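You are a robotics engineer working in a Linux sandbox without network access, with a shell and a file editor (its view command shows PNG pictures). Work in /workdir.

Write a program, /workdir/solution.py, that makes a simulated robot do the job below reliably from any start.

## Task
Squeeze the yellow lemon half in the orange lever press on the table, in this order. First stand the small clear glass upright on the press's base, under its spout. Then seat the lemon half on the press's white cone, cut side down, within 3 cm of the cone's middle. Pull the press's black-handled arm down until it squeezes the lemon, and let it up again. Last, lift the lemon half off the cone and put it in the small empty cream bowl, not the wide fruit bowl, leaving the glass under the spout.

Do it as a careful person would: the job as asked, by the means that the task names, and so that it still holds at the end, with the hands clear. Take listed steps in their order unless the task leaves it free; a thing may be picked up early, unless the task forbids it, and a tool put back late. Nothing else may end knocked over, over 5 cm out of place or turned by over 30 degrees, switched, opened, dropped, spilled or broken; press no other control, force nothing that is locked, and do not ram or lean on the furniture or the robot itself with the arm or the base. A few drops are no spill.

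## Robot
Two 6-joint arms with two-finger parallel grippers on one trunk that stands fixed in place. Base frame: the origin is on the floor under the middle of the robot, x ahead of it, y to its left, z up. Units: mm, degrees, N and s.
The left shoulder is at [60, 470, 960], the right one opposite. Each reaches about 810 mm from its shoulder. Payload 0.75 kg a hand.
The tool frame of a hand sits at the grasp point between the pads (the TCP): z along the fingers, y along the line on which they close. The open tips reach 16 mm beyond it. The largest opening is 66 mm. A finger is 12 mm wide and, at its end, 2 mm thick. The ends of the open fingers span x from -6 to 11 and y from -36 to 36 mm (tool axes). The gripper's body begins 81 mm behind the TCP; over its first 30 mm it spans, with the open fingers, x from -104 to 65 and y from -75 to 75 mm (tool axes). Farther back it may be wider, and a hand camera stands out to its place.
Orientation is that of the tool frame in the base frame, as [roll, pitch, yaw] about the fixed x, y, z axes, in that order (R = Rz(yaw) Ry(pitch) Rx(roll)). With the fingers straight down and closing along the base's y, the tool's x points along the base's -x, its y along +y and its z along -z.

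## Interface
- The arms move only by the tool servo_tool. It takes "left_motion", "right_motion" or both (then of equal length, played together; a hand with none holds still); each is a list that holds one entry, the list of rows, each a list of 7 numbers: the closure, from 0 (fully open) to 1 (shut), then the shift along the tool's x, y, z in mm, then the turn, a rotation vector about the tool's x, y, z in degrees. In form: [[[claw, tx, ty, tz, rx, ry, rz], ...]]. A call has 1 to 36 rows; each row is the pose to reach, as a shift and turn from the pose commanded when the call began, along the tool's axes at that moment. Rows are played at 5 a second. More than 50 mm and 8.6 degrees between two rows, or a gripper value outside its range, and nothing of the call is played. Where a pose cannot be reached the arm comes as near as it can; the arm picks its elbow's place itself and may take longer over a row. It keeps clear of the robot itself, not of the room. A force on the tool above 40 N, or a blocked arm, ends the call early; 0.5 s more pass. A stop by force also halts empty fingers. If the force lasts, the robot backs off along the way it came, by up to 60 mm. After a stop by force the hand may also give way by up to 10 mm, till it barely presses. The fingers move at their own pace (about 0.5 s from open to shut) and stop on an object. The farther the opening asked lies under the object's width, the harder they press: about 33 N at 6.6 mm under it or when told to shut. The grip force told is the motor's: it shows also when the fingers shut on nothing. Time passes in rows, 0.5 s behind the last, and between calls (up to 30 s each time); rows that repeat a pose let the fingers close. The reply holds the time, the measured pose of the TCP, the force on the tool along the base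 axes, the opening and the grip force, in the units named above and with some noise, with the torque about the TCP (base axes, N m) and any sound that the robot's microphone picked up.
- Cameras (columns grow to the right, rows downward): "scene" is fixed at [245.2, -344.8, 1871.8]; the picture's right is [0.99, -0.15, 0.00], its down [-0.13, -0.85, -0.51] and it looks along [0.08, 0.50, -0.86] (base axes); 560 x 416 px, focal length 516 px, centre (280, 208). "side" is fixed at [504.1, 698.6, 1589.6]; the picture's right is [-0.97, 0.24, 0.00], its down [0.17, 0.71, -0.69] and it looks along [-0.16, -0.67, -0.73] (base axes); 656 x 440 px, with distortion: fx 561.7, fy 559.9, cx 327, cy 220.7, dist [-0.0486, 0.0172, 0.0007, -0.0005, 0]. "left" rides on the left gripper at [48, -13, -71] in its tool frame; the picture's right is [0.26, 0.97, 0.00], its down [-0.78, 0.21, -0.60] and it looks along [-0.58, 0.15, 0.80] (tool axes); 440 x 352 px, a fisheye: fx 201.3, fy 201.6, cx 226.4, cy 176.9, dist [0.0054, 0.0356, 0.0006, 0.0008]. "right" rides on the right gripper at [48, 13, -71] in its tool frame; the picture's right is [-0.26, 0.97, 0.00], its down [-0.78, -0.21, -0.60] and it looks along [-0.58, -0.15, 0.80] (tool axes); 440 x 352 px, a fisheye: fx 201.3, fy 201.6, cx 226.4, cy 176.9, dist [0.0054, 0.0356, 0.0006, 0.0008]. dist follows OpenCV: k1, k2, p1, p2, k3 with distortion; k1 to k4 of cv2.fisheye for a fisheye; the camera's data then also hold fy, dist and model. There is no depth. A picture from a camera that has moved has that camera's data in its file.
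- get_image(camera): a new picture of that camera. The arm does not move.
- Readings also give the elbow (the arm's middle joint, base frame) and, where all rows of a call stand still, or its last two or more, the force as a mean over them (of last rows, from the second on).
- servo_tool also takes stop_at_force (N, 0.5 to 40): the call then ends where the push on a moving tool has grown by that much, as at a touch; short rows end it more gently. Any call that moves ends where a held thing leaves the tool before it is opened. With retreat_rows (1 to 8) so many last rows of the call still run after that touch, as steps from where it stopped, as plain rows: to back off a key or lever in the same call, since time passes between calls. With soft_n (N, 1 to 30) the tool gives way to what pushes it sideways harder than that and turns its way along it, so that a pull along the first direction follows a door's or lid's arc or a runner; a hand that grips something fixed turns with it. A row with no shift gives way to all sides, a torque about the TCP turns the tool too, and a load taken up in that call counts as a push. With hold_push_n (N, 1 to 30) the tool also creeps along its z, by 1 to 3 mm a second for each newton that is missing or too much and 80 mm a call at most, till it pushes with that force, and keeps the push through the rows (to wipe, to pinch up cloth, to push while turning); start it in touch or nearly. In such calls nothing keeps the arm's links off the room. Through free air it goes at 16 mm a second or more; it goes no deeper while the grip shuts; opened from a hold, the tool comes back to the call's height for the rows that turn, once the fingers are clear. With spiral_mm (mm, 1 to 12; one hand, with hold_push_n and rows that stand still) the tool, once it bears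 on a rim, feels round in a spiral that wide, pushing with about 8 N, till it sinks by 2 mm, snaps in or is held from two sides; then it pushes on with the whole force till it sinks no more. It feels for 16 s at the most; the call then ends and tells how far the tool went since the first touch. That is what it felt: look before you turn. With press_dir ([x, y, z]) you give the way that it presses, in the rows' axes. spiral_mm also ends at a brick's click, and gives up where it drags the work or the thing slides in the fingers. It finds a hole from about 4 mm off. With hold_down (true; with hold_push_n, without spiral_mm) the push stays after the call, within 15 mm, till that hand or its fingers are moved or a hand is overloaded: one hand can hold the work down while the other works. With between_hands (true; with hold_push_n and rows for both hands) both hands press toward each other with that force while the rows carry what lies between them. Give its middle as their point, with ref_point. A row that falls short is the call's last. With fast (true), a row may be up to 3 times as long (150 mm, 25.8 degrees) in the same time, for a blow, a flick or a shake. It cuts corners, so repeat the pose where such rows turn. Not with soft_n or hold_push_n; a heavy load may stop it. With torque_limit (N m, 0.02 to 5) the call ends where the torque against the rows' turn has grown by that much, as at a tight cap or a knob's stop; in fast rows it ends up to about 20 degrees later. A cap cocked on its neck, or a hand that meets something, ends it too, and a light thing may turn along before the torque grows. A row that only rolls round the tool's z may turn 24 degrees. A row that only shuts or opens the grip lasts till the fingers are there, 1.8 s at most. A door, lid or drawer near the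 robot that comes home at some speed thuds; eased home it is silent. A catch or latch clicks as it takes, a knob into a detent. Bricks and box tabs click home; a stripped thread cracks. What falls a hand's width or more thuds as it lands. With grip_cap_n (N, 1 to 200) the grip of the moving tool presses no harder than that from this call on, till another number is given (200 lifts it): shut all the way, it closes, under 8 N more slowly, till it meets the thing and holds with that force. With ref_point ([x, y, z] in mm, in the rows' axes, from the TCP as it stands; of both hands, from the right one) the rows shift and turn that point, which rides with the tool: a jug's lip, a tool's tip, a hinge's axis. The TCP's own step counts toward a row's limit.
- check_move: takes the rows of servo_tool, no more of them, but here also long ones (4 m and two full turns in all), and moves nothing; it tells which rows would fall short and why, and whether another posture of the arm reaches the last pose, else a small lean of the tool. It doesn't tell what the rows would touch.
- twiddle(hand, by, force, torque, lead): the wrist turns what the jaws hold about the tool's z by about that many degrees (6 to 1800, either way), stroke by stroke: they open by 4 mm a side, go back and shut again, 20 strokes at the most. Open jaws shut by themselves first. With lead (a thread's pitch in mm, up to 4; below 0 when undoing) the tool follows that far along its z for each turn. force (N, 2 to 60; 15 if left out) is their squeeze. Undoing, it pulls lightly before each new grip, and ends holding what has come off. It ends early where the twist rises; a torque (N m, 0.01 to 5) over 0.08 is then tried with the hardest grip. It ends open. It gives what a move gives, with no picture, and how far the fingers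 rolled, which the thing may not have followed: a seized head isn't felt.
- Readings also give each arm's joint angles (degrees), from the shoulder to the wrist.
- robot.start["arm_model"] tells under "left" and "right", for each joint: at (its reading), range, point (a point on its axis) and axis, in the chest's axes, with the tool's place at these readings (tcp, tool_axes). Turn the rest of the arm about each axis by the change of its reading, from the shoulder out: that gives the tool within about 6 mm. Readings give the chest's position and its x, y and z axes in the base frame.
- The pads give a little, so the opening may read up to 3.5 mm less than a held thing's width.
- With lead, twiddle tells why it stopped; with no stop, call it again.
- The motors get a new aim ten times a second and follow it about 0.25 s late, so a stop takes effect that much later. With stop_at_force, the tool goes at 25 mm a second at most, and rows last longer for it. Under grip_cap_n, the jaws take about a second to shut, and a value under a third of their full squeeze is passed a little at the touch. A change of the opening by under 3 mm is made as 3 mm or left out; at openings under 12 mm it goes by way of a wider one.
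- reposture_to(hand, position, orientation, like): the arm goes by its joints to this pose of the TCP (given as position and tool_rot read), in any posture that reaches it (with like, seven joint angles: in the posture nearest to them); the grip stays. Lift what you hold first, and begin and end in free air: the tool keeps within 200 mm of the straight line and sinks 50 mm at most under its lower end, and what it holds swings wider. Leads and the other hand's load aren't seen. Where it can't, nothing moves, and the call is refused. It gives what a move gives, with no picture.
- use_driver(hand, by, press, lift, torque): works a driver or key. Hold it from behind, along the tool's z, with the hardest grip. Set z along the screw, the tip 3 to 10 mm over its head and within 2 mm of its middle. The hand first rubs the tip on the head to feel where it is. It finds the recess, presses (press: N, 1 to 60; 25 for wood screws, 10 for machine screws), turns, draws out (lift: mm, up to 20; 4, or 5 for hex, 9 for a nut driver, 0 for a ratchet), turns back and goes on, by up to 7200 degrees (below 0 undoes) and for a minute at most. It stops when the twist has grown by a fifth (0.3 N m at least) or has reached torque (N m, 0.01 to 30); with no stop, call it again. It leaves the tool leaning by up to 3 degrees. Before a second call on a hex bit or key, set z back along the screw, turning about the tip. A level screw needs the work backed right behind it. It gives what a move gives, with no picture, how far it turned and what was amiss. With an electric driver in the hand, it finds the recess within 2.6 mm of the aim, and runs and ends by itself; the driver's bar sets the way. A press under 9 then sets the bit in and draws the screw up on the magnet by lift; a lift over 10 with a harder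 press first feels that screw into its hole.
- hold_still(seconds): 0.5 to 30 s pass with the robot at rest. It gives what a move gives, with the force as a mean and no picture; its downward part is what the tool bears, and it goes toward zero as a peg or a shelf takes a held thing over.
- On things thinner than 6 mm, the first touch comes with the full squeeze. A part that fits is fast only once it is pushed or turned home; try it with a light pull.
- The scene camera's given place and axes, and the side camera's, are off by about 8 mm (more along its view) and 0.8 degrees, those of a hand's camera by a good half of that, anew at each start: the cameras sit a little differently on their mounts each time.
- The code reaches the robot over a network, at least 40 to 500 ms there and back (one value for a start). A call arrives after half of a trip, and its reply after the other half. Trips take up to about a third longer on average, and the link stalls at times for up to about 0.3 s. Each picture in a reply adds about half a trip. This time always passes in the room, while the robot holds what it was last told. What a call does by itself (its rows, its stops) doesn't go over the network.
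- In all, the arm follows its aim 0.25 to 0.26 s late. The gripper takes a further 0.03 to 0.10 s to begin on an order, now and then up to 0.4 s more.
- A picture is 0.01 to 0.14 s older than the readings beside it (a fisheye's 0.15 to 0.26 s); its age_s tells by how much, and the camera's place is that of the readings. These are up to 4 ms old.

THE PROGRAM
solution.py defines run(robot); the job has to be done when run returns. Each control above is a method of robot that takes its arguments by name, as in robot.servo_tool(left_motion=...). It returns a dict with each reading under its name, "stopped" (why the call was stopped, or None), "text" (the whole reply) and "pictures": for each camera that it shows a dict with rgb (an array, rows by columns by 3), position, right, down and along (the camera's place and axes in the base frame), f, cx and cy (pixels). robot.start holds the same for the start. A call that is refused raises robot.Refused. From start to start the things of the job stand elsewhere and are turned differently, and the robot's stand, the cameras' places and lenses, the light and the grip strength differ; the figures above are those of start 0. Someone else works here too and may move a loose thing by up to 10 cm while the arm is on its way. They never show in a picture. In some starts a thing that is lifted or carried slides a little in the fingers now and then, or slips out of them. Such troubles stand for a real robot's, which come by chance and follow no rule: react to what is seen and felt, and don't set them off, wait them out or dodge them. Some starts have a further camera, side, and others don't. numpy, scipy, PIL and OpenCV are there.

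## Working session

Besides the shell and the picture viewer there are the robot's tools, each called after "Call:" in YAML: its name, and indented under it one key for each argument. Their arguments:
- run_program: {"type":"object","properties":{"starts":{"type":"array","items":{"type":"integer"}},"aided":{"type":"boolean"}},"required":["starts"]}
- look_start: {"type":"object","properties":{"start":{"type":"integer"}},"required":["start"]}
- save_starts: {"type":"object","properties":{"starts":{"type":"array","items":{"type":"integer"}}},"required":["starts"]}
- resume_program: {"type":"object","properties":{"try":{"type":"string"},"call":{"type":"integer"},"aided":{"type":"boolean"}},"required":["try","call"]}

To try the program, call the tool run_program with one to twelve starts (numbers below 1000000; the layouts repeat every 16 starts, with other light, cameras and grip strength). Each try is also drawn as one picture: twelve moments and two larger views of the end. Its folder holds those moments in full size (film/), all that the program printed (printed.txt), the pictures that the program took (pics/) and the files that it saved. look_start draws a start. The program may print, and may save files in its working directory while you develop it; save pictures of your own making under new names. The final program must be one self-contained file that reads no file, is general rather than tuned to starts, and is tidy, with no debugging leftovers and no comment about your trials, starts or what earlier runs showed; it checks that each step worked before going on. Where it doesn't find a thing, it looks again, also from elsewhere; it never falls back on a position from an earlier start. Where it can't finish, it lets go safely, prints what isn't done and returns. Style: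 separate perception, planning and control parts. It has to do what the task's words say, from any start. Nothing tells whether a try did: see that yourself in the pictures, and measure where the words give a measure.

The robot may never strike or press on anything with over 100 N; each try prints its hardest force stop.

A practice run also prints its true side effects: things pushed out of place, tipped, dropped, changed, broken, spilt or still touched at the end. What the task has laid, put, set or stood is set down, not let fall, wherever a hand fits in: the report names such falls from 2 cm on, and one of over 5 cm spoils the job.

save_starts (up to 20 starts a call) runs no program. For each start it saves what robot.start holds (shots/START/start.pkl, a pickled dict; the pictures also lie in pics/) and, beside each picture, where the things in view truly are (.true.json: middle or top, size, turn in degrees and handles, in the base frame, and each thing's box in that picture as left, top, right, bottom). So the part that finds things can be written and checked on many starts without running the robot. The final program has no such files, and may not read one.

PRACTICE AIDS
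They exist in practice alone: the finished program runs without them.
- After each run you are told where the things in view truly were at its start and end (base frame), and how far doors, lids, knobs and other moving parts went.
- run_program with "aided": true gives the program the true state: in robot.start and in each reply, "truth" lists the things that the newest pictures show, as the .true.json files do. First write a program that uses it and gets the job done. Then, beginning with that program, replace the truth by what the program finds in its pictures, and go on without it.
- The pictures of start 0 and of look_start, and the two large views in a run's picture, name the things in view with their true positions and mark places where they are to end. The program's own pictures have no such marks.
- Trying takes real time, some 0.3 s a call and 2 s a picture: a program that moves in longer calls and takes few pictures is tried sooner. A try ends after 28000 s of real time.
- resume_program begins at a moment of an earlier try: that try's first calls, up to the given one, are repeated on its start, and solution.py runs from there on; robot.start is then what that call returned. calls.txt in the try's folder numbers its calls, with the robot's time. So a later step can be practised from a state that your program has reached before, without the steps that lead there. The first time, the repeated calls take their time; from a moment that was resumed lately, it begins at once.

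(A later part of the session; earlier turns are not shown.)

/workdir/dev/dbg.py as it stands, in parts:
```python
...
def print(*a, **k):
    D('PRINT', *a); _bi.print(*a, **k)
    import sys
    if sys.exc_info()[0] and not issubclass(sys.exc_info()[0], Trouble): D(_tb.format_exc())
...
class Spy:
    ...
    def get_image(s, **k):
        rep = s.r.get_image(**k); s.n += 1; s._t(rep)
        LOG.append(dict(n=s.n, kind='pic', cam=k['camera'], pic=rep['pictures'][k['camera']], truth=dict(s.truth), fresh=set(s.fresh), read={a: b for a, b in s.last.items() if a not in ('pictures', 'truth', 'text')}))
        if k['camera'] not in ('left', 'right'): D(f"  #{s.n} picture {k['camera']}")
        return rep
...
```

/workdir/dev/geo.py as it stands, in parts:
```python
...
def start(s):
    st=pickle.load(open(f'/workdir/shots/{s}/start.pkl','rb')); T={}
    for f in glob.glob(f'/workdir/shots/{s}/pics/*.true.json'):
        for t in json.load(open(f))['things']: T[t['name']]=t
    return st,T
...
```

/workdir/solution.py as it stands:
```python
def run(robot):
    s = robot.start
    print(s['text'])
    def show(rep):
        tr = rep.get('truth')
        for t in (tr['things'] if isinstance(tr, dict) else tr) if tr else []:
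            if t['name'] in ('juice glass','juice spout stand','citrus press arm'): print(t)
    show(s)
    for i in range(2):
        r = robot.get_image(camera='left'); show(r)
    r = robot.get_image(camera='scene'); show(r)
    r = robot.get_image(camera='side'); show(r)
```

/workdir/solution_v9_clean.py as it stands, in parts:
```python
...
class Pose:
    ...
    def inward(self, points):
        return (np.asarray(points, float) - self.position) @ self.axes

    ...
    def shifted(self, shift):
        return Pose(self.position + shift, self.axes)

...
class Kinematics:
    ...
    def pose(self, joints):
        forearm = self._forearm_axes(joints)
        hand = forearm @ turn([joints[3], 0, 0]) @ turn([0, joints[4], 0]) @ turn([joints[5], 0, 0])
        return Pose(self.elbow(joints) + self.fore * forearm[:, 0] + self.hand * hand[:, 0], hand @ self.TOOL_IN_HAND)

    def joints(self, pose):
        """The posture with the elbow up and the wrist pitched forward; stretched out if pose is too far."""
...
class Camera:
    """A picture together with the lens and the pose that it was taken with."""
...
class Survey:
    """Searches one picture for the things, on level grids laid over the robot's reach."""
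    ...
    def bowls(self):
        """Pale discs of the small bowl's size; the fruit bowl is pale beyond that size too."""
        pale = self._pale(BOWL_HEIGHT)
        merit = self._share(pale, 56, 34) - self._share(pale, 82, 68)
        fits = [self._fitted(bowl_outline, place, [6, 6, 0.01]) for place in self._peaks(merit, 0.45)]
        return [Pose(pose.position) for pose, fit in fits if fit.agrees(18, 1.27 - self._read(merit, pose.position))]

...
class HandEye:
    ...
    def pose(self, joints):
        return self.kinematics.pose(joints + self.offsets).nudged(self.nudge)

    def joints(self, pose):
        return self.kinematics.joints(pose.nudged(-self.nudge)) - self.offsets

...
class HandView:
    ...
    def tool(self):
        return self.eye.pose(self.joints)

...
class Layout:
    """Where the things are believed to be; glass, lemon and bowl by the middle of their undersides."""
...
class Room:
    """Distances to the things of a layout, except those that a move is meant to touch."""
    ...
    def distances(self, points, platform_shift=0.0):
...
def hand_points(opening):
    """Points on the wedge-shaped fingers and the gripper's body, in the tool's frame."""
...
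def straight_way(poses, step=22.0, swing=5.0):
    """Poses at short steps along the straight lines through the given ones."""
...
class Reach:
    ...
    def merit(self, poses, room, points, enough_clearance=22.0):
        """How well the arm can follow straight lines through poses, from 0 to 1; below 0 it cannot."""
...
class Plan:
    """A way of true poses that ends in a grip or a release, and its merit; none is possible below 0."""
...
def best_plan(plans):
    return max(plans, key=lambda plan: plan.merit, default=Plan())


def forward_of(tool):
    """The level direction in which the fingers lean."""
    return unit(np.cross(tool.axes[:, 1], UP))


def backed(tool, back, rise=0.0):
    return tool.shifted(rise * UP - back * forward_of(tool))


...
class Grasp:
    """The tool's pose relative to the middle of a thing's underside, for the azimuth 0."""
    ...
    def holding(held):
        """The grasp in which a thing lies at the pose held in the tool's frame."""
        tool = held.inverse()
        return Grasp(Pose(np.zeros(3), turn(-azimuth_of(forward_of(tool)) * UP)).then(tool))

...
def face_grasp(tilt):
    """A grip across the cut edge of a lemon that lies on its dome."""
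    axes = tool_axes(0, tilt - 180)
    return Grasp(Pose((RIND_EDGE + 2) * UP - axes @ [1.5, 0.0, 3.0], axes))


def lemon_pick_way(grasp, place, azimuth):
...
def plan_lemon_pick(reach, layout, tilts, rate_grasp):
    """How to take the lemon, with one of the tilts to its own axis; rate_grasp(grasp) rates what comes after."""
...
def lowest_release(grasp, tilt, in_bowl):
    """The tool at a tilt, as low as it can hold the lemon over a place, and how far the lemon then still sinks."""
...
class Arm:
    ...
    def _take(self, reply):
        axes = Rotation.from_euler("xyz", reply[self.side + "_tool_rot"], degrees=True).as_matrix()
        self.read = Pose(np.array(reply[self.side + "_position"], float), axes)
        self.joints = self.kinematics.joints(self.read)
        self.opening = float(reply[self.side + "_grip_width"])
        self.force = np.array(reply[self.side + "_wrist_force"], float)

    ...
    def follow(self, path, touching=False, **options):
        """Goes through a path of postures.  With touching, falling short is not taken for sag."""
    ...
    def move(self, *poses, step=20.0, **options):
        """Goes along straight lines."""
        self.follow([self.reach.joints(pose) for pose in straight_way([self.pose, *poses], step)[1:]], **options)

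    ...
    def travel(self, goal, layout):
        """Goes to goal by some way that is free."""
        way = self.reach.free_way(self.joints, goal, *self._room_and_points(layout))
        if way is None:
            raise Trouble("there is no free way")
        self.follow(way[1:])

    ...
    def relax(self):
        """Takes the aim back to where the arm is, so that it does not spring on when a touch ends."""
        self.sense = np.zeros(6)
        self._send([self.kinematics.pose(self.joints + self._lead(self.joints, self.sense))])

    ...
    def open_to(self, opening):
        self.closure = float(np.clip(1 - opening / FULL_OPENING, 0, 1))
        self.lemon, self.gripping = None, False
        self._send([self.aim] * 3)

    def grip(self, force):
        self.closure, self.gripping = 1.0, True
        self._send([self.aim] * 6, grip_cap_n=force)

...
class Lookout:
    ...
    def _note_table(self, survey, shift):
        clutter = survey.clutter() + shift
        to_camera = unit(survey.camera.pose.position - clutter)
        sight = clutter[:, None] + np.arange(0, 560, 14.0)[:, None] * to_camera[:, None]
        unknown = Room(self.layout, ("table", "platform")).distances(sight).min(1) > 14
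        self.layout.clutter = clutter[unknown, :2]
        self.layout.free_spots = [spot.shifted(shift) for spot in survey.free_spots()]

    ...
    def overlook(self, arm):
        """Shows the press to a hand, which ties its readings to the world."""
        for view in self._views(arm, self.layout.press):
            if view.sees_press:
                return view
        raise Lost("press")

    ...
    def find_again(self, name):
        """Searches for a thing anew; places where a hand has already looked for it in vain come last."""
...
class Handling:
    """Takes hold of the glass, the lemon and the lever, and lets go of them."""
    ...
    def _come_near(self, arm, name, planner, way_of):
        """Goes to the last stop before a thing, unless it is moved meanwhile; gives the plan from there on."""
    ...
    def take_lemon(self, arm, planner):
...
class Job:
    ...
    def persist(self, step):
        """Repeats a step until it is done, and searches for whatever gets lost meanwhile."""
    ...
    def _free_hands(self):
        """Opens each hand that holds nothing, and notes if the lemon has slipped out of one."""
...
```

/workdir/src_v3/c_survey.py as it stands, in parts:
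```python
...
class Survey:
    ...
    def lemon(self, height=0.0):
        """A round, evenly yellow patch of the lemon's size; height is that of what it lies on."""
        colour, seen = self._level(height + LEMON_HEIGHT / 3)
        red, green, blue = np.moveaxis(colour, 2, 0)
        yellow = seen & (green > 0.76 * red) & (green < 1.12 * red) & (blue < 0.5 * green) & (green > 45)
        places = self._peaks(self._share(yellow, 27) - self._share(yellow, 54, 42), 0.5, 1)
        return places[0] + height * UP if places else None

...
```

```bash
cd /workdir; cat mk.sh; cat dev/sh.sh; cat dev/vw.py; grep -n "def merit" -A16 src/e_plan.py; cat dev/t13.py
```

```text
#!/bin/sh
cd /workdir; if [ "$1" = clean ]; then cat src/*.py > solution.py; else cat src/*.py "$@" dev/dbg.py > solution.py; fi; python3 -m py_compile solution.py && python3 -m pyflakes solution.py 2>/dev/null; date
#!/bin/sh
# short log: sh.sh RUN [from-pattern]
cut -c1-${W:-185} /workdir/runs/$1/dbg.txt | sed -n "/${2:-#}/,\$p" | grep -v -E "view press|travel|^END" | sed 's/vs cone f.l.u \[[^]]*\]//; s/ F=\[[^,]*, [^,]*,/ Fz=[/' | awk '/^PLAN/{last=$0; next} {if(last){print last; last=""} print}'
import pickle, sys, numpy as np, cv2
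sys.path.insert(0,'/workdir/dev')
from geo import tile
run=sys.argv[1]; L=pickle.load(open(f'/workdir/runs/{run}/log.pkl','rb')); want=[int(x) for x in sys.argv[4:]]; k=float(sys.argv[3]); ims=[]
for e in L:
    if e['kind']!='pic' or (want and e['n'] not in want): continue
    im=cv2.resize(np.asarray(e['pic']['rgb']),None,fx=k,fy=k,interpolation=cv2.INTER_CUBIC)
    for uv,sh,ma,_ in e.get('fits',[]):
        for p,s,m in zip((uv+0.5)*k-0.5,sh,ma):
            if s: cv2.circle(im,tuple(np.round(p*16).astype(int)),int(13*k),(0,255,0) if m else (255,0,255),-1,cv2.LINE_AA,4)
    if e['cam'] in('left','right'): im=np.ascontiguousarray(im[::-1,::-1])
    cv2.putText(im,str(e['n']),(5,22),0,0.7,(255,255,0),2); ims.append(im)
tile(ims,int(sys.argv[2]),'/workdir/v/m.png')
171:    def merit(self, poses, room, points, enough_clearance=22.0):
172-        """How well the arm can follow straight lines through poses, from 0 to 1; below 0 it cannot."""
173-        if self.kinematics.margin([self.joints(pose) for pose in poses[:1]]) < 0:
174-            return -1.0
175-        path = [self.joints(pose) for pose in straight_way(poses, 30.0, 12.0)]
176-        margin = min(self.kinematics.margin(path) / self.ENOUGH_MARGIN, 1.0)
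177-        if margin < 0:
178-            return -1.0
179-        clearance, clutter = np.min(self.clearances(path, room, points), 1)
180-        if clearance < 0:
181-            return -1.0
182-        return (min(clearance / enough_clearance, 1.0) ** 0.6 * margin ** 0.3
183-                * np.interp(clutter, [-12, 12], [0.25, 1.0]))
184-
185-    def joint_way(self, postures):
186-        """Postures at short steps along the lines in joint space through the given ones."""
187-        way = [postures[0]]
from geo import start, tile, Rot, press_truth
import numpy as np, pickle, sys, time
from load import M
np.set_printoptions(precision=0,suppress=True,linewidth=200)
def rd(r,h): return M.Pose(np.array(r[h+'_position'],float),Rot.from_euler('xyz',r[h+'_tool_rot'],degrees=True).as_matrix())
def setup(s):
    st,T=start(s); c,a=press_truth(T); f=lambda n:M.Pose(np.r_[T[n]['centre'][:2],745.])
    lay=M.Layout(M.Pose(np.r_[c,745.],M.turn([0,0,np.degrees(a)])),f('juice glass'),f('lemon half'),f('dessert bowl'))
    R={h:M.Reach(M.HandEye(M.Kinematics(st['arm_model'][h],np.array(st['chest position'])),rd(st,h),st['pictures'][h])) for h in ('left','right')}
    return st,lay,R
if __name__=='__main__':
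  for s in map(int,sys.argv[1:]):
    st,lay,R=setup(s); t=time.time(); o=f'{s}'
    for h in R:
        p=M.plan_glass_pick(R[h],lay,lay.stand)
        if p.merit>0: c=M.plan_glass_carry(R[h],lay,lay.stand,p.grasp,p.way[-1]); o+=f' {h[0]} {p.merit:.2f} t{p.grasp.tilt:.0f} s{np.sign(p.grasp.tool.position[1]):.0f} az{p.azimuth:.0f}>{c.azimuth:.0f} z{c.way[0].position[2]:.0f}'
        if p.merit>.4: break
    o+=f' [{time.time()-t:.1f}s]'; lay.glass=lay.stand; r=R['left']
    p=M.plan_lemon_pick(r,lay,M.Job.SEAT_TILTS,lambda g:M.plan_lemon_seat(r,lay,g).merit)
    if p.merit>0: c=M.plan_lemon_seat(r,lay,p.grasp); o+=f' | lemon {p.merit:.2f} t{p.grasp.tilt:.0f} az{p.azimuth:.0f}>{c.azimuth:.0f} ({c.merit:.2f})'
    lay.lemon=lay.cone; p=M.plan_lever(r,lay); o+=f' | lever {p.merit:.2f} [{time.time()-t:.1f}s]'
    p=M.plan_lemon_pick(r,lay,M.Job.ANY_TILTS,lambda g:M.plan_lemon_lay(r,lay,lay.bowl,g).merit)
    if p.merit>0: c=M.plan_lemon_lay(r,lay,lay.bowl,p.grasp); o+=f' | off {p.merit:.2f} t{p.grasp.tilt:.0f} az{p.azimuth:.0f} bowl {c.merit:.2f} t{c.grasp.tilt:.0f} drop {M.lowest_release(p.grasp,c.grasp.tilt,True)[1]}'
    print(o,f'[{time.time()-t:.1f}s]',flush=True)
```

```bash
cd /workdir; cat > dev/x20.py <<'EOF'
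def rolling_way(grip, press, sign=1, end=50):
    fw = sign * forward_of(grip)
    way = [grip.shifted(-press * UP), grip.shifted(-press * UP + 49 * fw)]
    for a in np.radians(np.linspace(0, end, 4)[1:]):
        way.append(way[1].shifted(LEMON_RADIUS * (np.sin(a) * fw + (np.cos(a) - 1) * UP)))
    return way

def tell(job, arm, what):
    arm.robot.get_image(camera=arm.side); t = SPY[0].truth['lemon half']
    print(what, t['centre'], 'tilt', t['tilt'], 'fresh', 'lemon half' in SPY[0].fresh, 'w', arm.opening, 'tool', arm.pose.position, 'F', arm.force)
    return t

def overturn(job, arm, spot):
    L = job.layout
    job.handling.take_lemon(arm, lambda: plan_lemon_pick(arm.reach, L, (56, 50), lambda g: 1.0))
    g = Grasp.holding(arm.lemon); release = lowest_release(g, -42, False)[0]; best = Plan()
    for az in np.arange(-130, 131, 10):
        down = release.at(spot, az).shifted(5 * UP); way = [backed(down, 0, 65), down]
        best = best_plan([best, Plan(arm.reach.merit(way, Room(L, ('lemon', 'table')), hand_points(66)), release, az, way)])
    print('overturn merit', best.merit)
    arm.travel(best.way[0], L); arm.move(best.way[1], step=10); arm.open_to(66); arm.move(best.way[0], step=12)
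    tell(job, arm, 'overturned'); L.lemon = Pose(spot.position + LEMON_HEIGHT * UP, OVERTURN)

def roll(job, arm, tilt, force, press, sign):
    L = job.layout
    def planner():
        grasp, best = face_grasp(tilt), Plan()
        for az in np.arange(-135.0, 136.0, 5.0):
            way = lemon_pick_way(grasp, L.lemon, az); rw = rolling_way(way[-1], 0, sign, 30)
            m = arm.reach.merit(way + rw[1:], Room(L, ('lemon', 'table')), np.r_[hand_points(66), grasp.tool.inward(LEMON_POINTS)])
            best = best_plan([best, Plan(m, grasp, az, way)])
        print('roll merit', best.merit, best.azimuth)
        return best
    for _ in range(4):
        try: plan = job.handling._come_near(arm, 'lemon', planner, lemon_pick_way); break
        except Lost: job.lookout.find_again('lemon')
        except Trouble as t: print(t)
    arm.move(plan.way[-1], step=7, touching=True)
    arm.grip(force); tell(job, arm, f'--- tilt {tilt} G {force} press {press} sign {sign}: gripped')
    rw = rolling_way(plan.way[-1], press, sign)
    def go(*poses, start):
        try: arm.follow([arm.reach.joints(p) for p in straight_way([start, *poses], 4)[1:]], touching=True)
        except Trouble as t: print(t); return False
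        return True
    mid = Pose((rw[0].position + rw[1].position) / 2, rw[0].axes)
    last = plan.way[-1]
    for name, poses in (('pressed', rw[:1]), ('half', [mid]), ('edge', rw[1:2]), ('over', rw[2:])):
        ok = go(*poses, start=last); last = poses[-1]; tell(job, arm, name)
        if not ok: break
    arm.relax(); arm.open_to(66); arm.move(backed(arm.pose, 22, 32), backed(arm.pose, 55, 85), step=12)
    t = tell(job, arm, 'END')
    L.lemon = Pose(np.r_[(plan.way[-1].position + 70 * sign * forward_of(plan.way[-1]))[:2], 745.])
    try: job.lookout.see(arm, 'lemon')
    except Lost: job.lookout.find_again('lemon')
    return t['tilt'] < 20

def run(robot):
    import pickle
    now = robot.start; robot.start = pickle.load(open('/workdir/shots/4007/start.pkl', 'rb')); job = Job(robot); arm = job.left
    for a in job.arms: a._take(now); a.aim = a.read
    arm.open_to(66); arm.move(arm.pose.shifted(120 * UP), step=12)
    sv = Survey(Camera(robot.start['pictures']['scene']))
    L = job.layout = job.lookout.layout = Layout(sv.press(), bowl=sv.bowls()[0]); L.glass = L.stand; job.lookout._note_table(sv, np.zeros(3))
    job.handling = Handling(job.lookout)
    job.lookout.overlook(arm); job.lookout.find_again('lemon'); print('lemon', L.lemon.position)
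    L.lemon = Pose(L.lemon.position + LEMON_HEIGHT * UP, OVERTURN)
    spot = Pose(np.r_[L.lemon.position[:2], 745.])
    for tilt, force, press, sign in ((30, 8, 7, 1), (30, 5, 5, 1), (15, 12, 9, 1), (40, 8, 4, 1), (15, 8, 7, -1)):
        if roll(job, arm, tilt, force, press, sign): overturn(job, arm, spot)
EOF
./mk.sh dev/x20.py
```

```text
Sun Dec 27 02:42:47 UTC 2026
```

Call:
resume_program:
  try: "028_start4007"
  call: 147
  aided: true

```text
start 4007: the program crashed; ended at 369 s after 10 calls; force stops 0; side effects: none; picture: runs/031_start4007/film.png
truly, at the start (base frame, mm): juice glass middle [408.0, 29.0, 790.0], turned -110.0 degrees; juice spout stand top [373.0, 200.0, 760.0], turned -90.0 degrees; lemon half middle [295.0, 44.0, 763.0], turned 69.0 degrees; citrus press middle [451.0, 200.0, 858.0], turned -90.0 degrees; citrus press arm middle [528.0, 200.0, 1098.0], turned to -0.0 degrees (shut 0.0, open 78.0); dessert bowl middle [339.0, 364.0, 771.0], turned 76.0 degrees; carrot baby food jar lid middle [330.0, 610.0, 808.0], turned -90.0 degrees; reamer cone middle [490.0, 200.0, 914.0], slid to -0.0 (shut 0.0, open 4.0); toddler spoon middle [330.0, 500.0, 748.0], turned 102.0 degrees; carrot baby food jar middle [330.0, 610.0, 778.0], turned -90.0 degrees
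truly, at the end (base frame, mm): juice glass middle [370.0, 196.0, 806.0], turned -116.0 degrees; juice spout stand top [373.0, 200.0, 760.0], turned -90.0 degrees; lemon half middle [402.0, 467.0, 763.0], turned -107.0 degrees; citrus press middle [451.0, 200.0, 858.0], turned -90.0 degrees; citrus press arm middle [528.0, 200.0, 1098.0], turned to -0.0 degrees (shut 0.0, open 78.0); dessert bowl middle [339.0, 364.0, 771.0], turned 76.0 degrees; carrot baby food jar lid middle [330.0, 610.0, 808.0], turned -90.0 degrees; toddler spoon middle [330.0, 500.0, 748.0], turned 102.0 degrees; carrot baby food jar middle [330.0, 610.0, 778.0], turned -90.0 degrees; apple middle [626.0, 450.0, 784.0], turned 90.0 degrees; fruit bowl middle [630.0, 450.0, 773.0], turned 90.0 degrees; reamer cone middle [490.0, 200.0, 914.0], slid to -0.0 (shut 0.0, open 4.0); citrus press cord middle [611.0, 209.0, 760.0]
truly, parts that move: citrus press arm turns from 0 (shut) to 78 (open) degrees: -0 at the start, -0 to 62.9 on the way, -0 at the end; reamer cone slides from 0 (shut) to 4 (open) mm: -0 at the start, -0 to 4 on the way, -0 at the end; nook window sash slides from 0 (shut) to 470 (open) mm: -0 at the start, -0 to -0 on the way, -0 at the end
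lemon [383.9 493.  745. ]
roll merit 0.31139928268653716 30.0
the lemon lies otherwise than planned
roll merit -1.0 0.0
the left hand cannot get at the lemon
roll merit -1.0 0.0
the left hand cannot get at the lemon
roll merit -1.0 0.0
the left hand cannot get at the lemon
cpu 13 calls 10
Traceback (most recent call last):
  File "solution.py", line 2273, in run
    try: _run(Spy(robot))
         ~~~~^^^^^^^^^^^^
  File "solution.py", line 2166, in run
    if roll(job, arm, tilt, force, press, sign): overturn(job, arm, spot)
       ~~~~^^^^^^^^^^^^^^^^^^^^^^^^^^^^^^^^^^^^
  File "solution.py", line 2135, in roll
    arm.move(plan.way[-1], step=7, touching=True)
             ^^^^
UnboundLocalError: cannot access local variable 'plan' where it is not associated with a value
```

```bash
cd /workdir; ls runs | tail -4; sh dev/sh.sh 031_start4007 | head -40
```

```text
028_start4010
028_start4011
029_start4004
031_start4007
  #1 t=344.6 l run.open_to r3 p=[431.5, 466.5, 776.9] Fz=[ 4.0] w=66.0 gf=0.0  
  #2 t=347.7 l run.move r12 p=[428.5, 466.8, 895.2] Fz=[ -9.0] w=66.0 gf=0.0  
STEP find_again lemon
     lemon_pose x1 0/55 None | true [402.0, 467.0, 763.0] tilt 168
     lemon_pose x24 0/55 None | true [402.0, 467.0, 763.0] tilt 168
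  #8 picture scene
PRINT lemon [383.9 493.  745. ]
PRINT roll merit 0.31139928268653716 30.0
     locate lemon 43/56 shift=[ 19.9 -17.7   3.5] -> None | true [402.0, 467.0, 763.0] tilt 168
     lemon_pose x1 107/115 held [-41.3  -7.1 100.7] lean f/l [10.3  7. ]  | true [402.0, 467.0, 763.0] tilt 168 err [-0.2  5.8  1.3]
PRINT the lemon lies otherwise than planned
PRINT roll merit -1.0 0.0
PRINT the left hand cannot get at the lemon
PRINT roll merit -1.0 0.0
PRINT the left hand cannot get at the lemon
PRINT roll merit -1.0 0.0
PRINT the left hand cannot get at the lemon
Traceback (most recent call last):
  File "solution.py", line 2273, in run
    try: _run(Spy(robot))
         ~~~~^^^^^^^^^^^^
  File "solution.py", line 2166, in run
    if roll(job, arm, tilt, force, press, sign): overturn(job, arm, spot)
       ~~~~^^^^^^^^^^^^^^^^^^^^^^^^^^^^^^^^^^^^
  File "solution.py", line 2135, in roll
    arm.move(plan.way[-1], step=7, touching=True)
             ^^^^
UnboundLocalError: cannot access local variable 'plan' where it is not associated with a value
```

```bash
cd /workdir; python3 - <<'EOF'
s=open('dev/x20.py').read()
s=s[:s.index('def run(robot):')]
s=s.replace("""        grasp, best = face_grasp(tilt), Plan()
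""","""        grasp, best = face_grasp(tilt), Plan()
        L.lemon = Pose(L.lemon.position, OVERTURN)
""")
s=s.replace("""    arm.move(plan.way[-1], step=7, touching=True)
    arm.grip(force)""","""    plan.way = lemon_pick_way(plan.grasp, Pose(L.lemon.position, OVERTURN), plan.azimuth)
    arm.move(plan.way[-1], step=7, touching=True)
    arm.grip(force)""")
s=s.replace("""        except Lost: job.lookout.find_again('lemon')
        except Trouble as t: print(t)""","""        except Lost: job.lookout.find_again('lemon'); L.lemon = Pose(L.lemon.position + LEMON_HEIGHT * UP, OVERTURN)
        except Trouble as t: print(t)""")
s=s.replace("""    job.handling.take_lemon(arm, lambda: plan_lemon_pick(arm.reach, L, (56, 50), lambda g: 1.0))
""","""    for _ in range(4):
        try: job.handling.take_lemon(arm, lambda: plan_lemon_pick(arm.reach, L, (56, 50, 44), lambda g: 1.0)); break
        except Lost: job._free_hands(); job.lookout.find_again('lemon')
        except Trouble as t: print(t)
""").replace("lowest_release(g, -42, False)","lowest_release(g, -40, False)")
s+='''def run(robot):
    job = Job(robot); arm = job.left
    job.persist(job.look_around); L = job.layout
    room = Room(L, ('table', 'lemon')); tree = cKDTree(L.clutter)
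    def space(s):
        r = np.linalg.norm((s.position - arm.kinematics.shoulder)[:2])
        return min(room.distances(s.position[None] + 15 * UP)[0], tree.query(s.position[:2])[0]) - max(0, r - 520) - max(0, 300 - r)
    spot = max(L.free_spots, key=space); print('spot', spot.position, space(spot))
    trials = [(30, 8, 7, 1), (30, 5, 5, 1), (15, 12, 9, 1), (40, 8, 4, 1), (15, 8, 7, -1), (30, 4, 3, 1), (30, 12, 6, 1), (0, 6, 6, 1)]
    k = int(L.press.position[1] * 10) % 2; ok = True
    for tilt, force, press, sign in trials[k::2] + trials[1 - k::2][:1]:
        if ok: overturn(job, arm, spot)
        ok = roll(job, arm, tilt, force, press, sign)
'''
open('dev/x20.py','w').write(s)
EOF
./mk.sh dev/x20.py
```

```text
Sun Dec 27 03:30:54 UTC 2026
```

Call:
run_program:
  starts: [1,2,4]
  aided: true

```text
start 1: the program crashed; ended at 71 s after 27 calls; force stops 0; side effects: none; picture: runs/032_start1/film.png
truly, at the start (base frame, mm): juice glass middle [481.0, 16.0, 790.0], turned -41.0 degrees; juice spout stand top [423.0, 150.0, 760.0], turned -90.0 degrees; lemon half middle [307.0, -32.0, 763.0], turned -4.0 degrees; citrus press middle [501.0, 150.0, 858.0], turned -90.0 degrees; citrus press arm middle [578.0, 150.0, 1098.0], turned to -0.0 degrees (shut 0.0, open 78.0); dessert bowl middle [385.0, 321.0, 771.0], turned -103.0 degrees; carrot baby food jar lid middle [380.0, 560.0, 808.0], turned -90.0 degrees; carrot baby food jar middle [380.0, 560.0, 778.0], turned -90.0 degrees; toddler spoon middle [380.0, 450.0, 748.0], turned 102.0 degrees
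truly, at the end (base frame, mm): juice glass middle [481.0, 16.0, 790.0], turned -41.0 degrees; juice spout stand top [423.0, 150.0, 760.0], turned -90.0 degrees; lemon half middle [504.0, 559.0, 763.0], turned -20.0 degrees; citrus press middle [501.0, 150.0, 858.0], turned -90.0 degrees; citrus press arm middle [578.0, 150.0, 1098.0], turned to -0.0 degrees (shut 0.0, open 78.0); dessert bowl middle [385.0, 321.0, 771.0], turned -103.0 degrees; carrot baby food jar lid middle [380.0, 560.0, 808.0], turned -90.0 degrees; toddler spoon middle [380.0, 450.0, 748.0], turned 102.0 degrees; carrot baby food jar middle [380.0, 560.0, 778.0], turned -90.0 degrees; apple middle [676.0, 400.0, 784.0], turned 90.0 degrees; fruit bowl middle [680.0, 400.0, 773.0], turned 90.0 degrees; apple middle [796.0, 619.0, 777.0], turned 90.0 degrees; reamer cone middle [540.0, 150.0, 914.0], slid to -0.0 (shut 0.0, open 4.0); citrus press cord middle [661.0, 159.0, 760.0]; citrus press plug middle [740.0, 180.0, 759.0], turned -91.0 degrees
truly, parts that move: citrus press arm turns from 0 (shut) to 78 (open) degrees: -0 at the start, -0 to -0 on the way, -0 at the end; reamer cone slides from 0 (shut) to 4 (open) mm: -0 at the start, -0 to -0 on the way, -0 at the end; high chair tray slides from 0 (shut) to 80 (open) mm: 0 at the start, 0 to 0 on the way, 0 at the end
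spot [510. 598. 745.] 99.04544411531506
overturn merit 1.0
overturned [504.0, 559.0, 763.0] tilt 166 fresh True w 66.0 tool [505.3 594.  852.4] F [-1.3  0.1 -9.3]
roll merit 1.0 -125.0
the lemon lies otherwise than planned
roll merit 1.0 -95.0
the lemon lies otherwise than planned
roll merit 1.0 -95.0
the lemon lies otherwise than planned
roll merit 1.0 -90.0
the lemon lies otherwise than planned
cpu 12 calls 27
Traceback (most recent call last):
  File "solution.py", line 2278, in run
    try: _run(Spy(robot))
         ~~~~^^^^^^^^^^^^
  File "solution.py", line 2171, in run
    ok = roll(job, arm, tilt, force, press, sign)
  File "solution.py", line 2139, in roll
    plan.way = lemon_pick_way(plan.grasp, Pose(L.lemon.position, OVERTURN), plan.azimuth)
                              ^^^^
UnboundLocalError: cannot access local variable 'plan' where it is not associated with a value

start 2: the program crashed; ended at 67 s after 28 calls; force stops 0; side effects: none; picture: runs/032_start2/film.png
truly, at the start (base frame, mm): juice glass middle [482.0, -9.0, 790.0], turned -99.0 degrees; juice spout stand top [486.0, 142.0, 760.0], turned -86.0 degrees; lemon half middle [293.0, 13.0, 763.0], turned 100.0 degrees; citrus press middle [564.0, 148.0, 858.0], turned -86.0 degrees; citrus press arm middle [641.0, 153.0, 1098.0], turned to -0.0 degrees (shut 0.0, open 78.0); dessert bowl middle [411.0, 324.0, 771.0], turned 29.0 degrees; carrot baby food jar lid middle [380.0, 560.0, 808.0], turned -90.0 degrees; carrot baby food jar middle [380.0, 560.0, 778.0], turned -90.0 degrees; toddler spoon middle [380.0, 450.0, 748.0], turned 102.0 degrees
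truly, at the end (base frame, mm): juice glass middle [482.0, -9.0, 790.0], turned -99.0 degrees; juice spout stand top [486.0, 142.0, 760.0], turned -86.0 degrees; lemon half middle [519.0, 671.0, 763.0], turned 157.0 degrees; citrus press middle [564.0, 148.0, 858.0], turned -86.0 degrees; citrus press arm middle [641.0, 153.0, 1098.0], turned to -0.0 degrees (shut 0.0, open 78.0); dessert bowl middle [411.0, 324.0, 771.0], turned 29.0 degrees; carrot baby food jar lid middle [380.0, 560.0, 808.0], turned -90.0 degrees; carrot baby food jar middle [380.0, 560.0, 778.0], turned -90.0 degrees; apple middle [676.0, 400.0, 784.0], turned 90.0 degrees; apple middle [796.0, 619.0, 777.0], turned 90.0 degrees; fruit bowl middle [680.0, 400.0, 773.0], turned 90.0 degrees; toddler spoon middle [380.0, 450.0, 748.0], turned 102.0 degrees; high chair tray middle [550.0, 1010.0, 726.0], slid to 0.0 (shut 0.0, open 80.0); washcloth middle [547.0, 1012.0, 730.0], its own corners [[625.0, 929.0, 730.0], [630.0, 1086.0, 730.0], [473.0, 1094.0, 730.0], [468.0, 936.0, 730.0]], 100% lying open
truly, parts that move: citrus press arm turns from 0 (shut) to 78 (open) degrees: -0 at the start, -0 to -0 on the way, -0 at the end; reamer cone slides from 0 (shut) to 4 (open) mm: -0 at the start, -0 to -0 on the way, -0 at the end; high chair tray slides from 0 (shut) to 80 (open) mm: 0 at the start, 0 to 0 on the way, 0 at the end
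spot [534. 718. 745.] 142.11931495299385
overturn merit 1.0
overturned [517.0, 670.0, 763.0] tilt 174 fresh True w 66.0 tool [527.4 711.7 851.4] F [-0.9 -0.3 -8.5]
roll merit 1.0 -120.0
the lemon lies otherwise than planned
roll merit 1.0 -120.0
the lemon lies otherwise than planned
roll merit 1.0 -120.0
the lemon lies otherwise than planned
roll merit 1.0 -120.0
the lemon lies otherwise than planned
cpu 11 calls 28
Traceback (most recent call last):
  File "solution.py", line 2278, in run
    try: _run(Spy(robot))
         ~~~~^^^^^^^^^^^^
  File "solution.py", line 2171, in run
    ok = roll(job, arm, tilt, force, press, sign)
  File "solution.py", line 2139, in roll
    plan.way = lemon_pick_way(plan.grasp, Pose(L.lemon.position, OVERTURN), plan.azimuth)
                              ^^^^
UnboundLocalError: cannot access local variable 'plan' where it is not associated with a value

start 4: the program crashed; ended at 62 s after 27 calls; force stops 0; side effects: none; picture: runs/032_start4/film.png
truly, at the start (base frame, mm): juice glass middle [420.0, -39.0, 790.0], turned 37.0 degrees; juice spout stand top [411.0, 109.0, 760.0], turned -93.0 degrees; lemon half middle [316.0, -77.0, 763.0], turned 99.0 degrees; citrus press middle [489.0, 106.0, 858.0], turned -93.0 degrees; citrus press arm middle [566.0, 102.0, 1098.0], turned to -0.0 degrees (shut 0.0, open 78.0); dessert bowl middle [333.0, 269.0, 771.0], turned -102.0 degrees; carrot baby food jar lid middle [330.0, 510.0, 808.0], turned -90.0 degrees; carrot baby food jar middle [330.0, 510.0, 778.0], turned -90.0 degrees; toddler spoon middle [330.0, 400.0, 748.0], turned 102.0 degrees; letter block middle [330.0, -290.0, 765.0], turned 90.0 degrees
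truly, at the end (base frame, mm): juice glass middle [420.0, -39.0, 790.0], turned 37.0 degrees; juice spout stand top [411.0, 109.0, 760.0], turned -93.0 degrees; lemon half middle [501.0, 576.0, 763.0], turned -115.0 degrees; citrus press middle [489.0, 106.0, 858.0], turned -93.0 degrees; citrus press arm middle [566.0, 102.0, 1098.0], turned to -0.0 degrees (shut 0.0, open 78.0); dessert bowl middle [333.0, 269.0, 771.0], turned -102.0 degrees; apple middle [626.0, 350.0, 784.0], turned 90.0 degrees; fruit bowl middle [630.0, 350.0, 773.0], turned 90.0 degrees; apple middle [746.0, 569.0, 777.0], turned 90.0 degrees; carrot baby food jar lid middle [330.0, 510.0, 808.0], turned -90.0 degrees; carrot baby food jar middle [330.0, 510.0, 778.0], turned -90.0 degrees; toddler spoon middle [330.0, 400.0, 748.0], turned 102.0 degrees; reamer cone middle [528.0, 104.0, 914.0], slid to -0.0 (shut 0.0, open 4.0); citrus press plug middle [690.0, 130.0, 759.0], turned -91.0 degrees; citrus press cord middle [629.0, 105.0, 758.0]; letter block middle [330.0, -290.0, 765.0], turned 90.0 degrees
truly, parts that move: citrus press arm turns from 0 (shut) to 78 (open) degrees: -0 at the start, -0 to -0 on the way, -0 at the end; reamer cone slides from 0 (shut) to 4 (open) mm: -0 at the start, -0 to -0 on the way, -0 at the end; high chair tray slides from 0 (shut) to 80 (open) mm: 0 at the start, 0 to 0 on the way, 0 at the end
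spot [558. 622. 745.] 141.5905442252115
overturn merit 1.0
overturned [501.0, 576.0, 763.0] tilt 156 fresh True w 66.0 tool [554.2 616.1 854.9] F [-1.7  1.  -9.8]
roll merit 1.0 -115.0
the lemon lies otherwise than planned
roll merit 1.0 -135.0
the lemon lies otherwise than planned
roll merit 1.0 -135.0
the lemon lies otherwise than planned
roll merit 1.0 -135.0
the lemon lies otherwise than planned
cpu 13 calls 27
Traceback (most recent call last):
  File "solution.py", line 2278, in run
    try: _run(Spy(robot))
         ~~~~^^^^^^^^^^^^
  File "solution.py", line 2171, in run
    ok = roll(job, arm, tilt, force, press, sign)
  File "solution.py", line 2139, in roll
    plan.way = lemon_pick_way(plan.grasp, Pose(L.lemon.position, OVERTURN), plan.azimuth)
                              ^^^^
UnboundLocalError: cannot access local variable 'plan' where it is not associated with a value
```

```bash
cd /workdir; for s in 1 2 4; do grep -E "t=|lemon_pose" runs/032_start$s/dbg.txt | sed -n '/open_to/,$p' | cut -c1-150 | sed 's/ F=.*//; s/held \[[^]]*\]//' | tail -14; echo; done
```

```text
  #18 t=50.1 l _come_near.travel r22 p=[553.5, 586.4, 862.7]
  #19 t=55.6 l _come_near.travel r23 p=[563.1, 547.3, 854.7]
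  #20 t=58.6 l _come_near.travel r10 p=[562.3, 520.4, 851.9]
     locate lemon 19/56 shift=[-34.6  -6.1  -2.7] -> None | true [504.0, 559.0, 763.0] tilt 168
     lemon_pose x1 106/117  lean f/l [  4.1 -10.2] vs cone f/l/u [ 354.5 -207.7 -175.7] | true [504.0, 559.0, 763.0] tilt 168 
  #22 t=63.4 l _come_near.travel r11 p=[509.3, 483.7, 855.7]
     locate lemon 36/55 shift=[-3.4 19.1  3.3] -> None | true [504.0, 559.0, 763.0] tilt 168
     lemon_pose x1 111/115  lean f/l [ 9.5 -7.3] vs cone f/l/u [ 413.     7.9 -176.2] | true [504.0, 559.0, 763.0] tilt 168 er
  #24 t=66.5 l _come_near.travel r2 p=[507.2, 482.7, 854.2]
     locate lemon 37/55 shift=[-2.6 17.2  2.9] -> None | true [504.0, 559.0, 763.0] tilt 168
     lemon_pose x1 108/115  lean f/l [ 9.4 -7.6] vs cone f/l/u [ 413.3   -0.3 -176.5] | true [504.0, 559.0, 763.0] tilt 168 er
  #26 t=69.8 l _come_near.travel r3 p=[503.8, 482.7, 855.6]
     locate lemon 42/56 shift=[-1.1 16.5  3.9] -> None | true [504.0, 559.0, 763.0] tilt 168
     lemon_pose x1 111/115  lean f/l [10.2 -6.7] vs cone f/l/u [ 412.2   38.1 -176.8] | true [504.0, 559.0, 763.0] tilt 168 er

  #19 t=50.4 l _come_near.travel r23 p=[541.8, 694.3, 852.7]
  #20 t=56.0 l _come_near.travel r24 p=[558.1, 649.9, 850.5]
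  #21 t=58.0 l _come_near.travel r6 p=[560.2, 636.6, 849.9]
     locate lemon 39/55 shift=[-14.5 -19.4  -3.3] -> None | true [519.0, 671.0, 763.0] tilt 168
     lemon_pose x1 117/117  lean f/l [-2.9 11. ] vs cone f/l/u [ 491.  -189.1 -177.6] | true [519.0, 671.0, 763.0] tilt 168 er
  #23 t=60.5 l _come_near.travel r2 p=[558.6, 607.3, 846.4]
     locate lemon 37/56 shift=[-11.6  12.7   0.2] -> None | true [519.0, 671.0, 763.0] tilt 168
     lemon_pose x1 106/117  lean f/l [-2.8 11.2] vs cone f/l/u [ 491.7 -186.1 -178.1] | true [519.0, 671.0, 763.0] tilt 168 er
  #25 t=63.6 l _come_near.travel r2 p=[556.2, 609.1, 850.4]
     locate lemon 37/55 shift=[-10.5  12.7   0.7] -> None | true [519.0, 671.0, 763.0] tilt 168
     lemon_pose x1 108/117  lean f/l [-2.9 10.9] vs cone f/l/u [ 491.6 -186.2 -178. ] | true [519.0, 671.0, 763.0] tilt 168 er
  #27 t=66.4 l _come_near.travel r2 p=[557.5, 606.9, 852.3]
     locate lemon 40/56 shift=[-10.2  13.2   1.2] -> None | true [519.0, 671.0, 763.0] tilt 168
     lemon_pose x1 111/117  lean f/l [-3. 11.] vs cone f/l/u [ 491.6 -187.  -177.5] | true [519.0, 671.0, 763.0] tilt 168 err 

     locate lemon 5/56 shift=[-29.5 -10.    3.8] -> None | true [501.0, 576.0, 763.0] tilt 156
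     lemon_pose x1 14/81 None | true [501.0, 576.0, 763.0] tilt 156
     locate lemon 5/56 shift=[-29.5 -10.    3.8] -> None | true [501.0, 576.0, 763.0] tilt 156
     locate lemon 22/52 shift=[-0.3  3.5 -0.7] -> None | true [501.0, 576.0, 763.0] tilt 156
     lemon_pose x1 104/117  lean f/l [  5.6 -22.4] vs cone f/l/u [ 437.7 -176.5 -178.8] | true [501.0, 576.0, 763.0] tilt 156 
  #22 t=56.9 l _come_near.travel r4 p=[549.1, 517.9, 847.3]
     locate lemon 23/56 shift=[-15.4  19.2  -1. ] -> None | true [501.0, 576.0, 763.0] tilt 156
     lemon_pose x1 103/117  lean f/l [ -2.1 -23.6] vs cone f/l/u [ 353.  -311.6 -178.6] | true [501.0, 576.0, 763.0] tilt 156 
  #24 t=59.2 l _come_near.travel r2 p=[547.8, 516.0, 846.8]
     locate lemon 18/56 shift=[-13.2  20.5  -2.4] -> None | true [501.0, 576.0, 763.0] tilt 156
     lemon_pose x1 100/117  lean f/l [ -2.  -23.3] vs cone f/l/u [ 355.8 -309.3 -180.5] | true [501.0, 576.0, 763.0] tilt 156 
  #26 t=61.7 l _come_near.travel r2 p=[547.5, 516.7, 846.7]
     locate lemon 19/56 shift=[-11.4  19.6  -0.2] -> None | true [501.0, 576.0, 763.0] tilt 156
     lemon_pose x1 104/117  lean f/l [ -2.2 -23.4] vs cone f/l/u [ 353.8 -312.9 -178.6] | true [501.0, 576.0, 763.0] tilt 156 
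```

```bash
cd /workdir; python3 - <<'EOF'
s=open('dev/x20.py').read()
s=s.replace("        L.lemon = Pose(L.lemon.position, OVERTURN)\n","")
s=s.replace("    plan.way = lemon_pick_way(plan.grasp, Pose(L.lemon.position, OVERTURN), plan.azimuth)\n","")
s=s.replace("""def rolling_way(grip, press, sign=1, end=50):
    fw = sign * forward_of(grip)
    way = [grip.shifted(-press * UP), grip.shifted(-press * UP + 49 * fw)]""","""def rolling_way(grip, press, sign=1, end=50, lemon=None):
    fw = sign * forward_of(grip)
    run = 31 * (np.pi / 2 + np.arcsin(lemon.axes[:, 2] @ fw))
    way = [grip.shifted(-press * UP), grip.shifted(-press * UP + run * fw)]""")
s=s.replace("rolling_way(way[-1], 0, sign, 30)","rolling_way(way[-1], 0, sign, 30, L.lemon)").replace("rolling_way(plan.way[-1], press, sign)","rolling_way(plan.way[-1], press, sign, 50, L.lemon)")
s=s.replace("best = best_plan([best, Plan(m, grasp, az, way)])","best = best_plan([best, Plan(m * (1 - abs(way[-1].axes[2, 1])) * (1 - abs(az) / 2000), grasp, az, way)])")
s=s.replace("print('roll merit', best.merit, best.azimuth)","print('roll merit', best.merit, best.azimuth, 'slant', best.way and best.way[-1].axes[2, 1], 'tool tilt', best.way and 180 - best.way[-1].lean)")
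s=s.replace("for _ in range(4):\n        try: plan =","for _ in range(6):\n        try: plan =")
open('dev/x20.py','w').write(s)
EOF
./mk.sh dev/x20.py
```

```text
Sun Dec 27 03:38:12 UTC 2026
```

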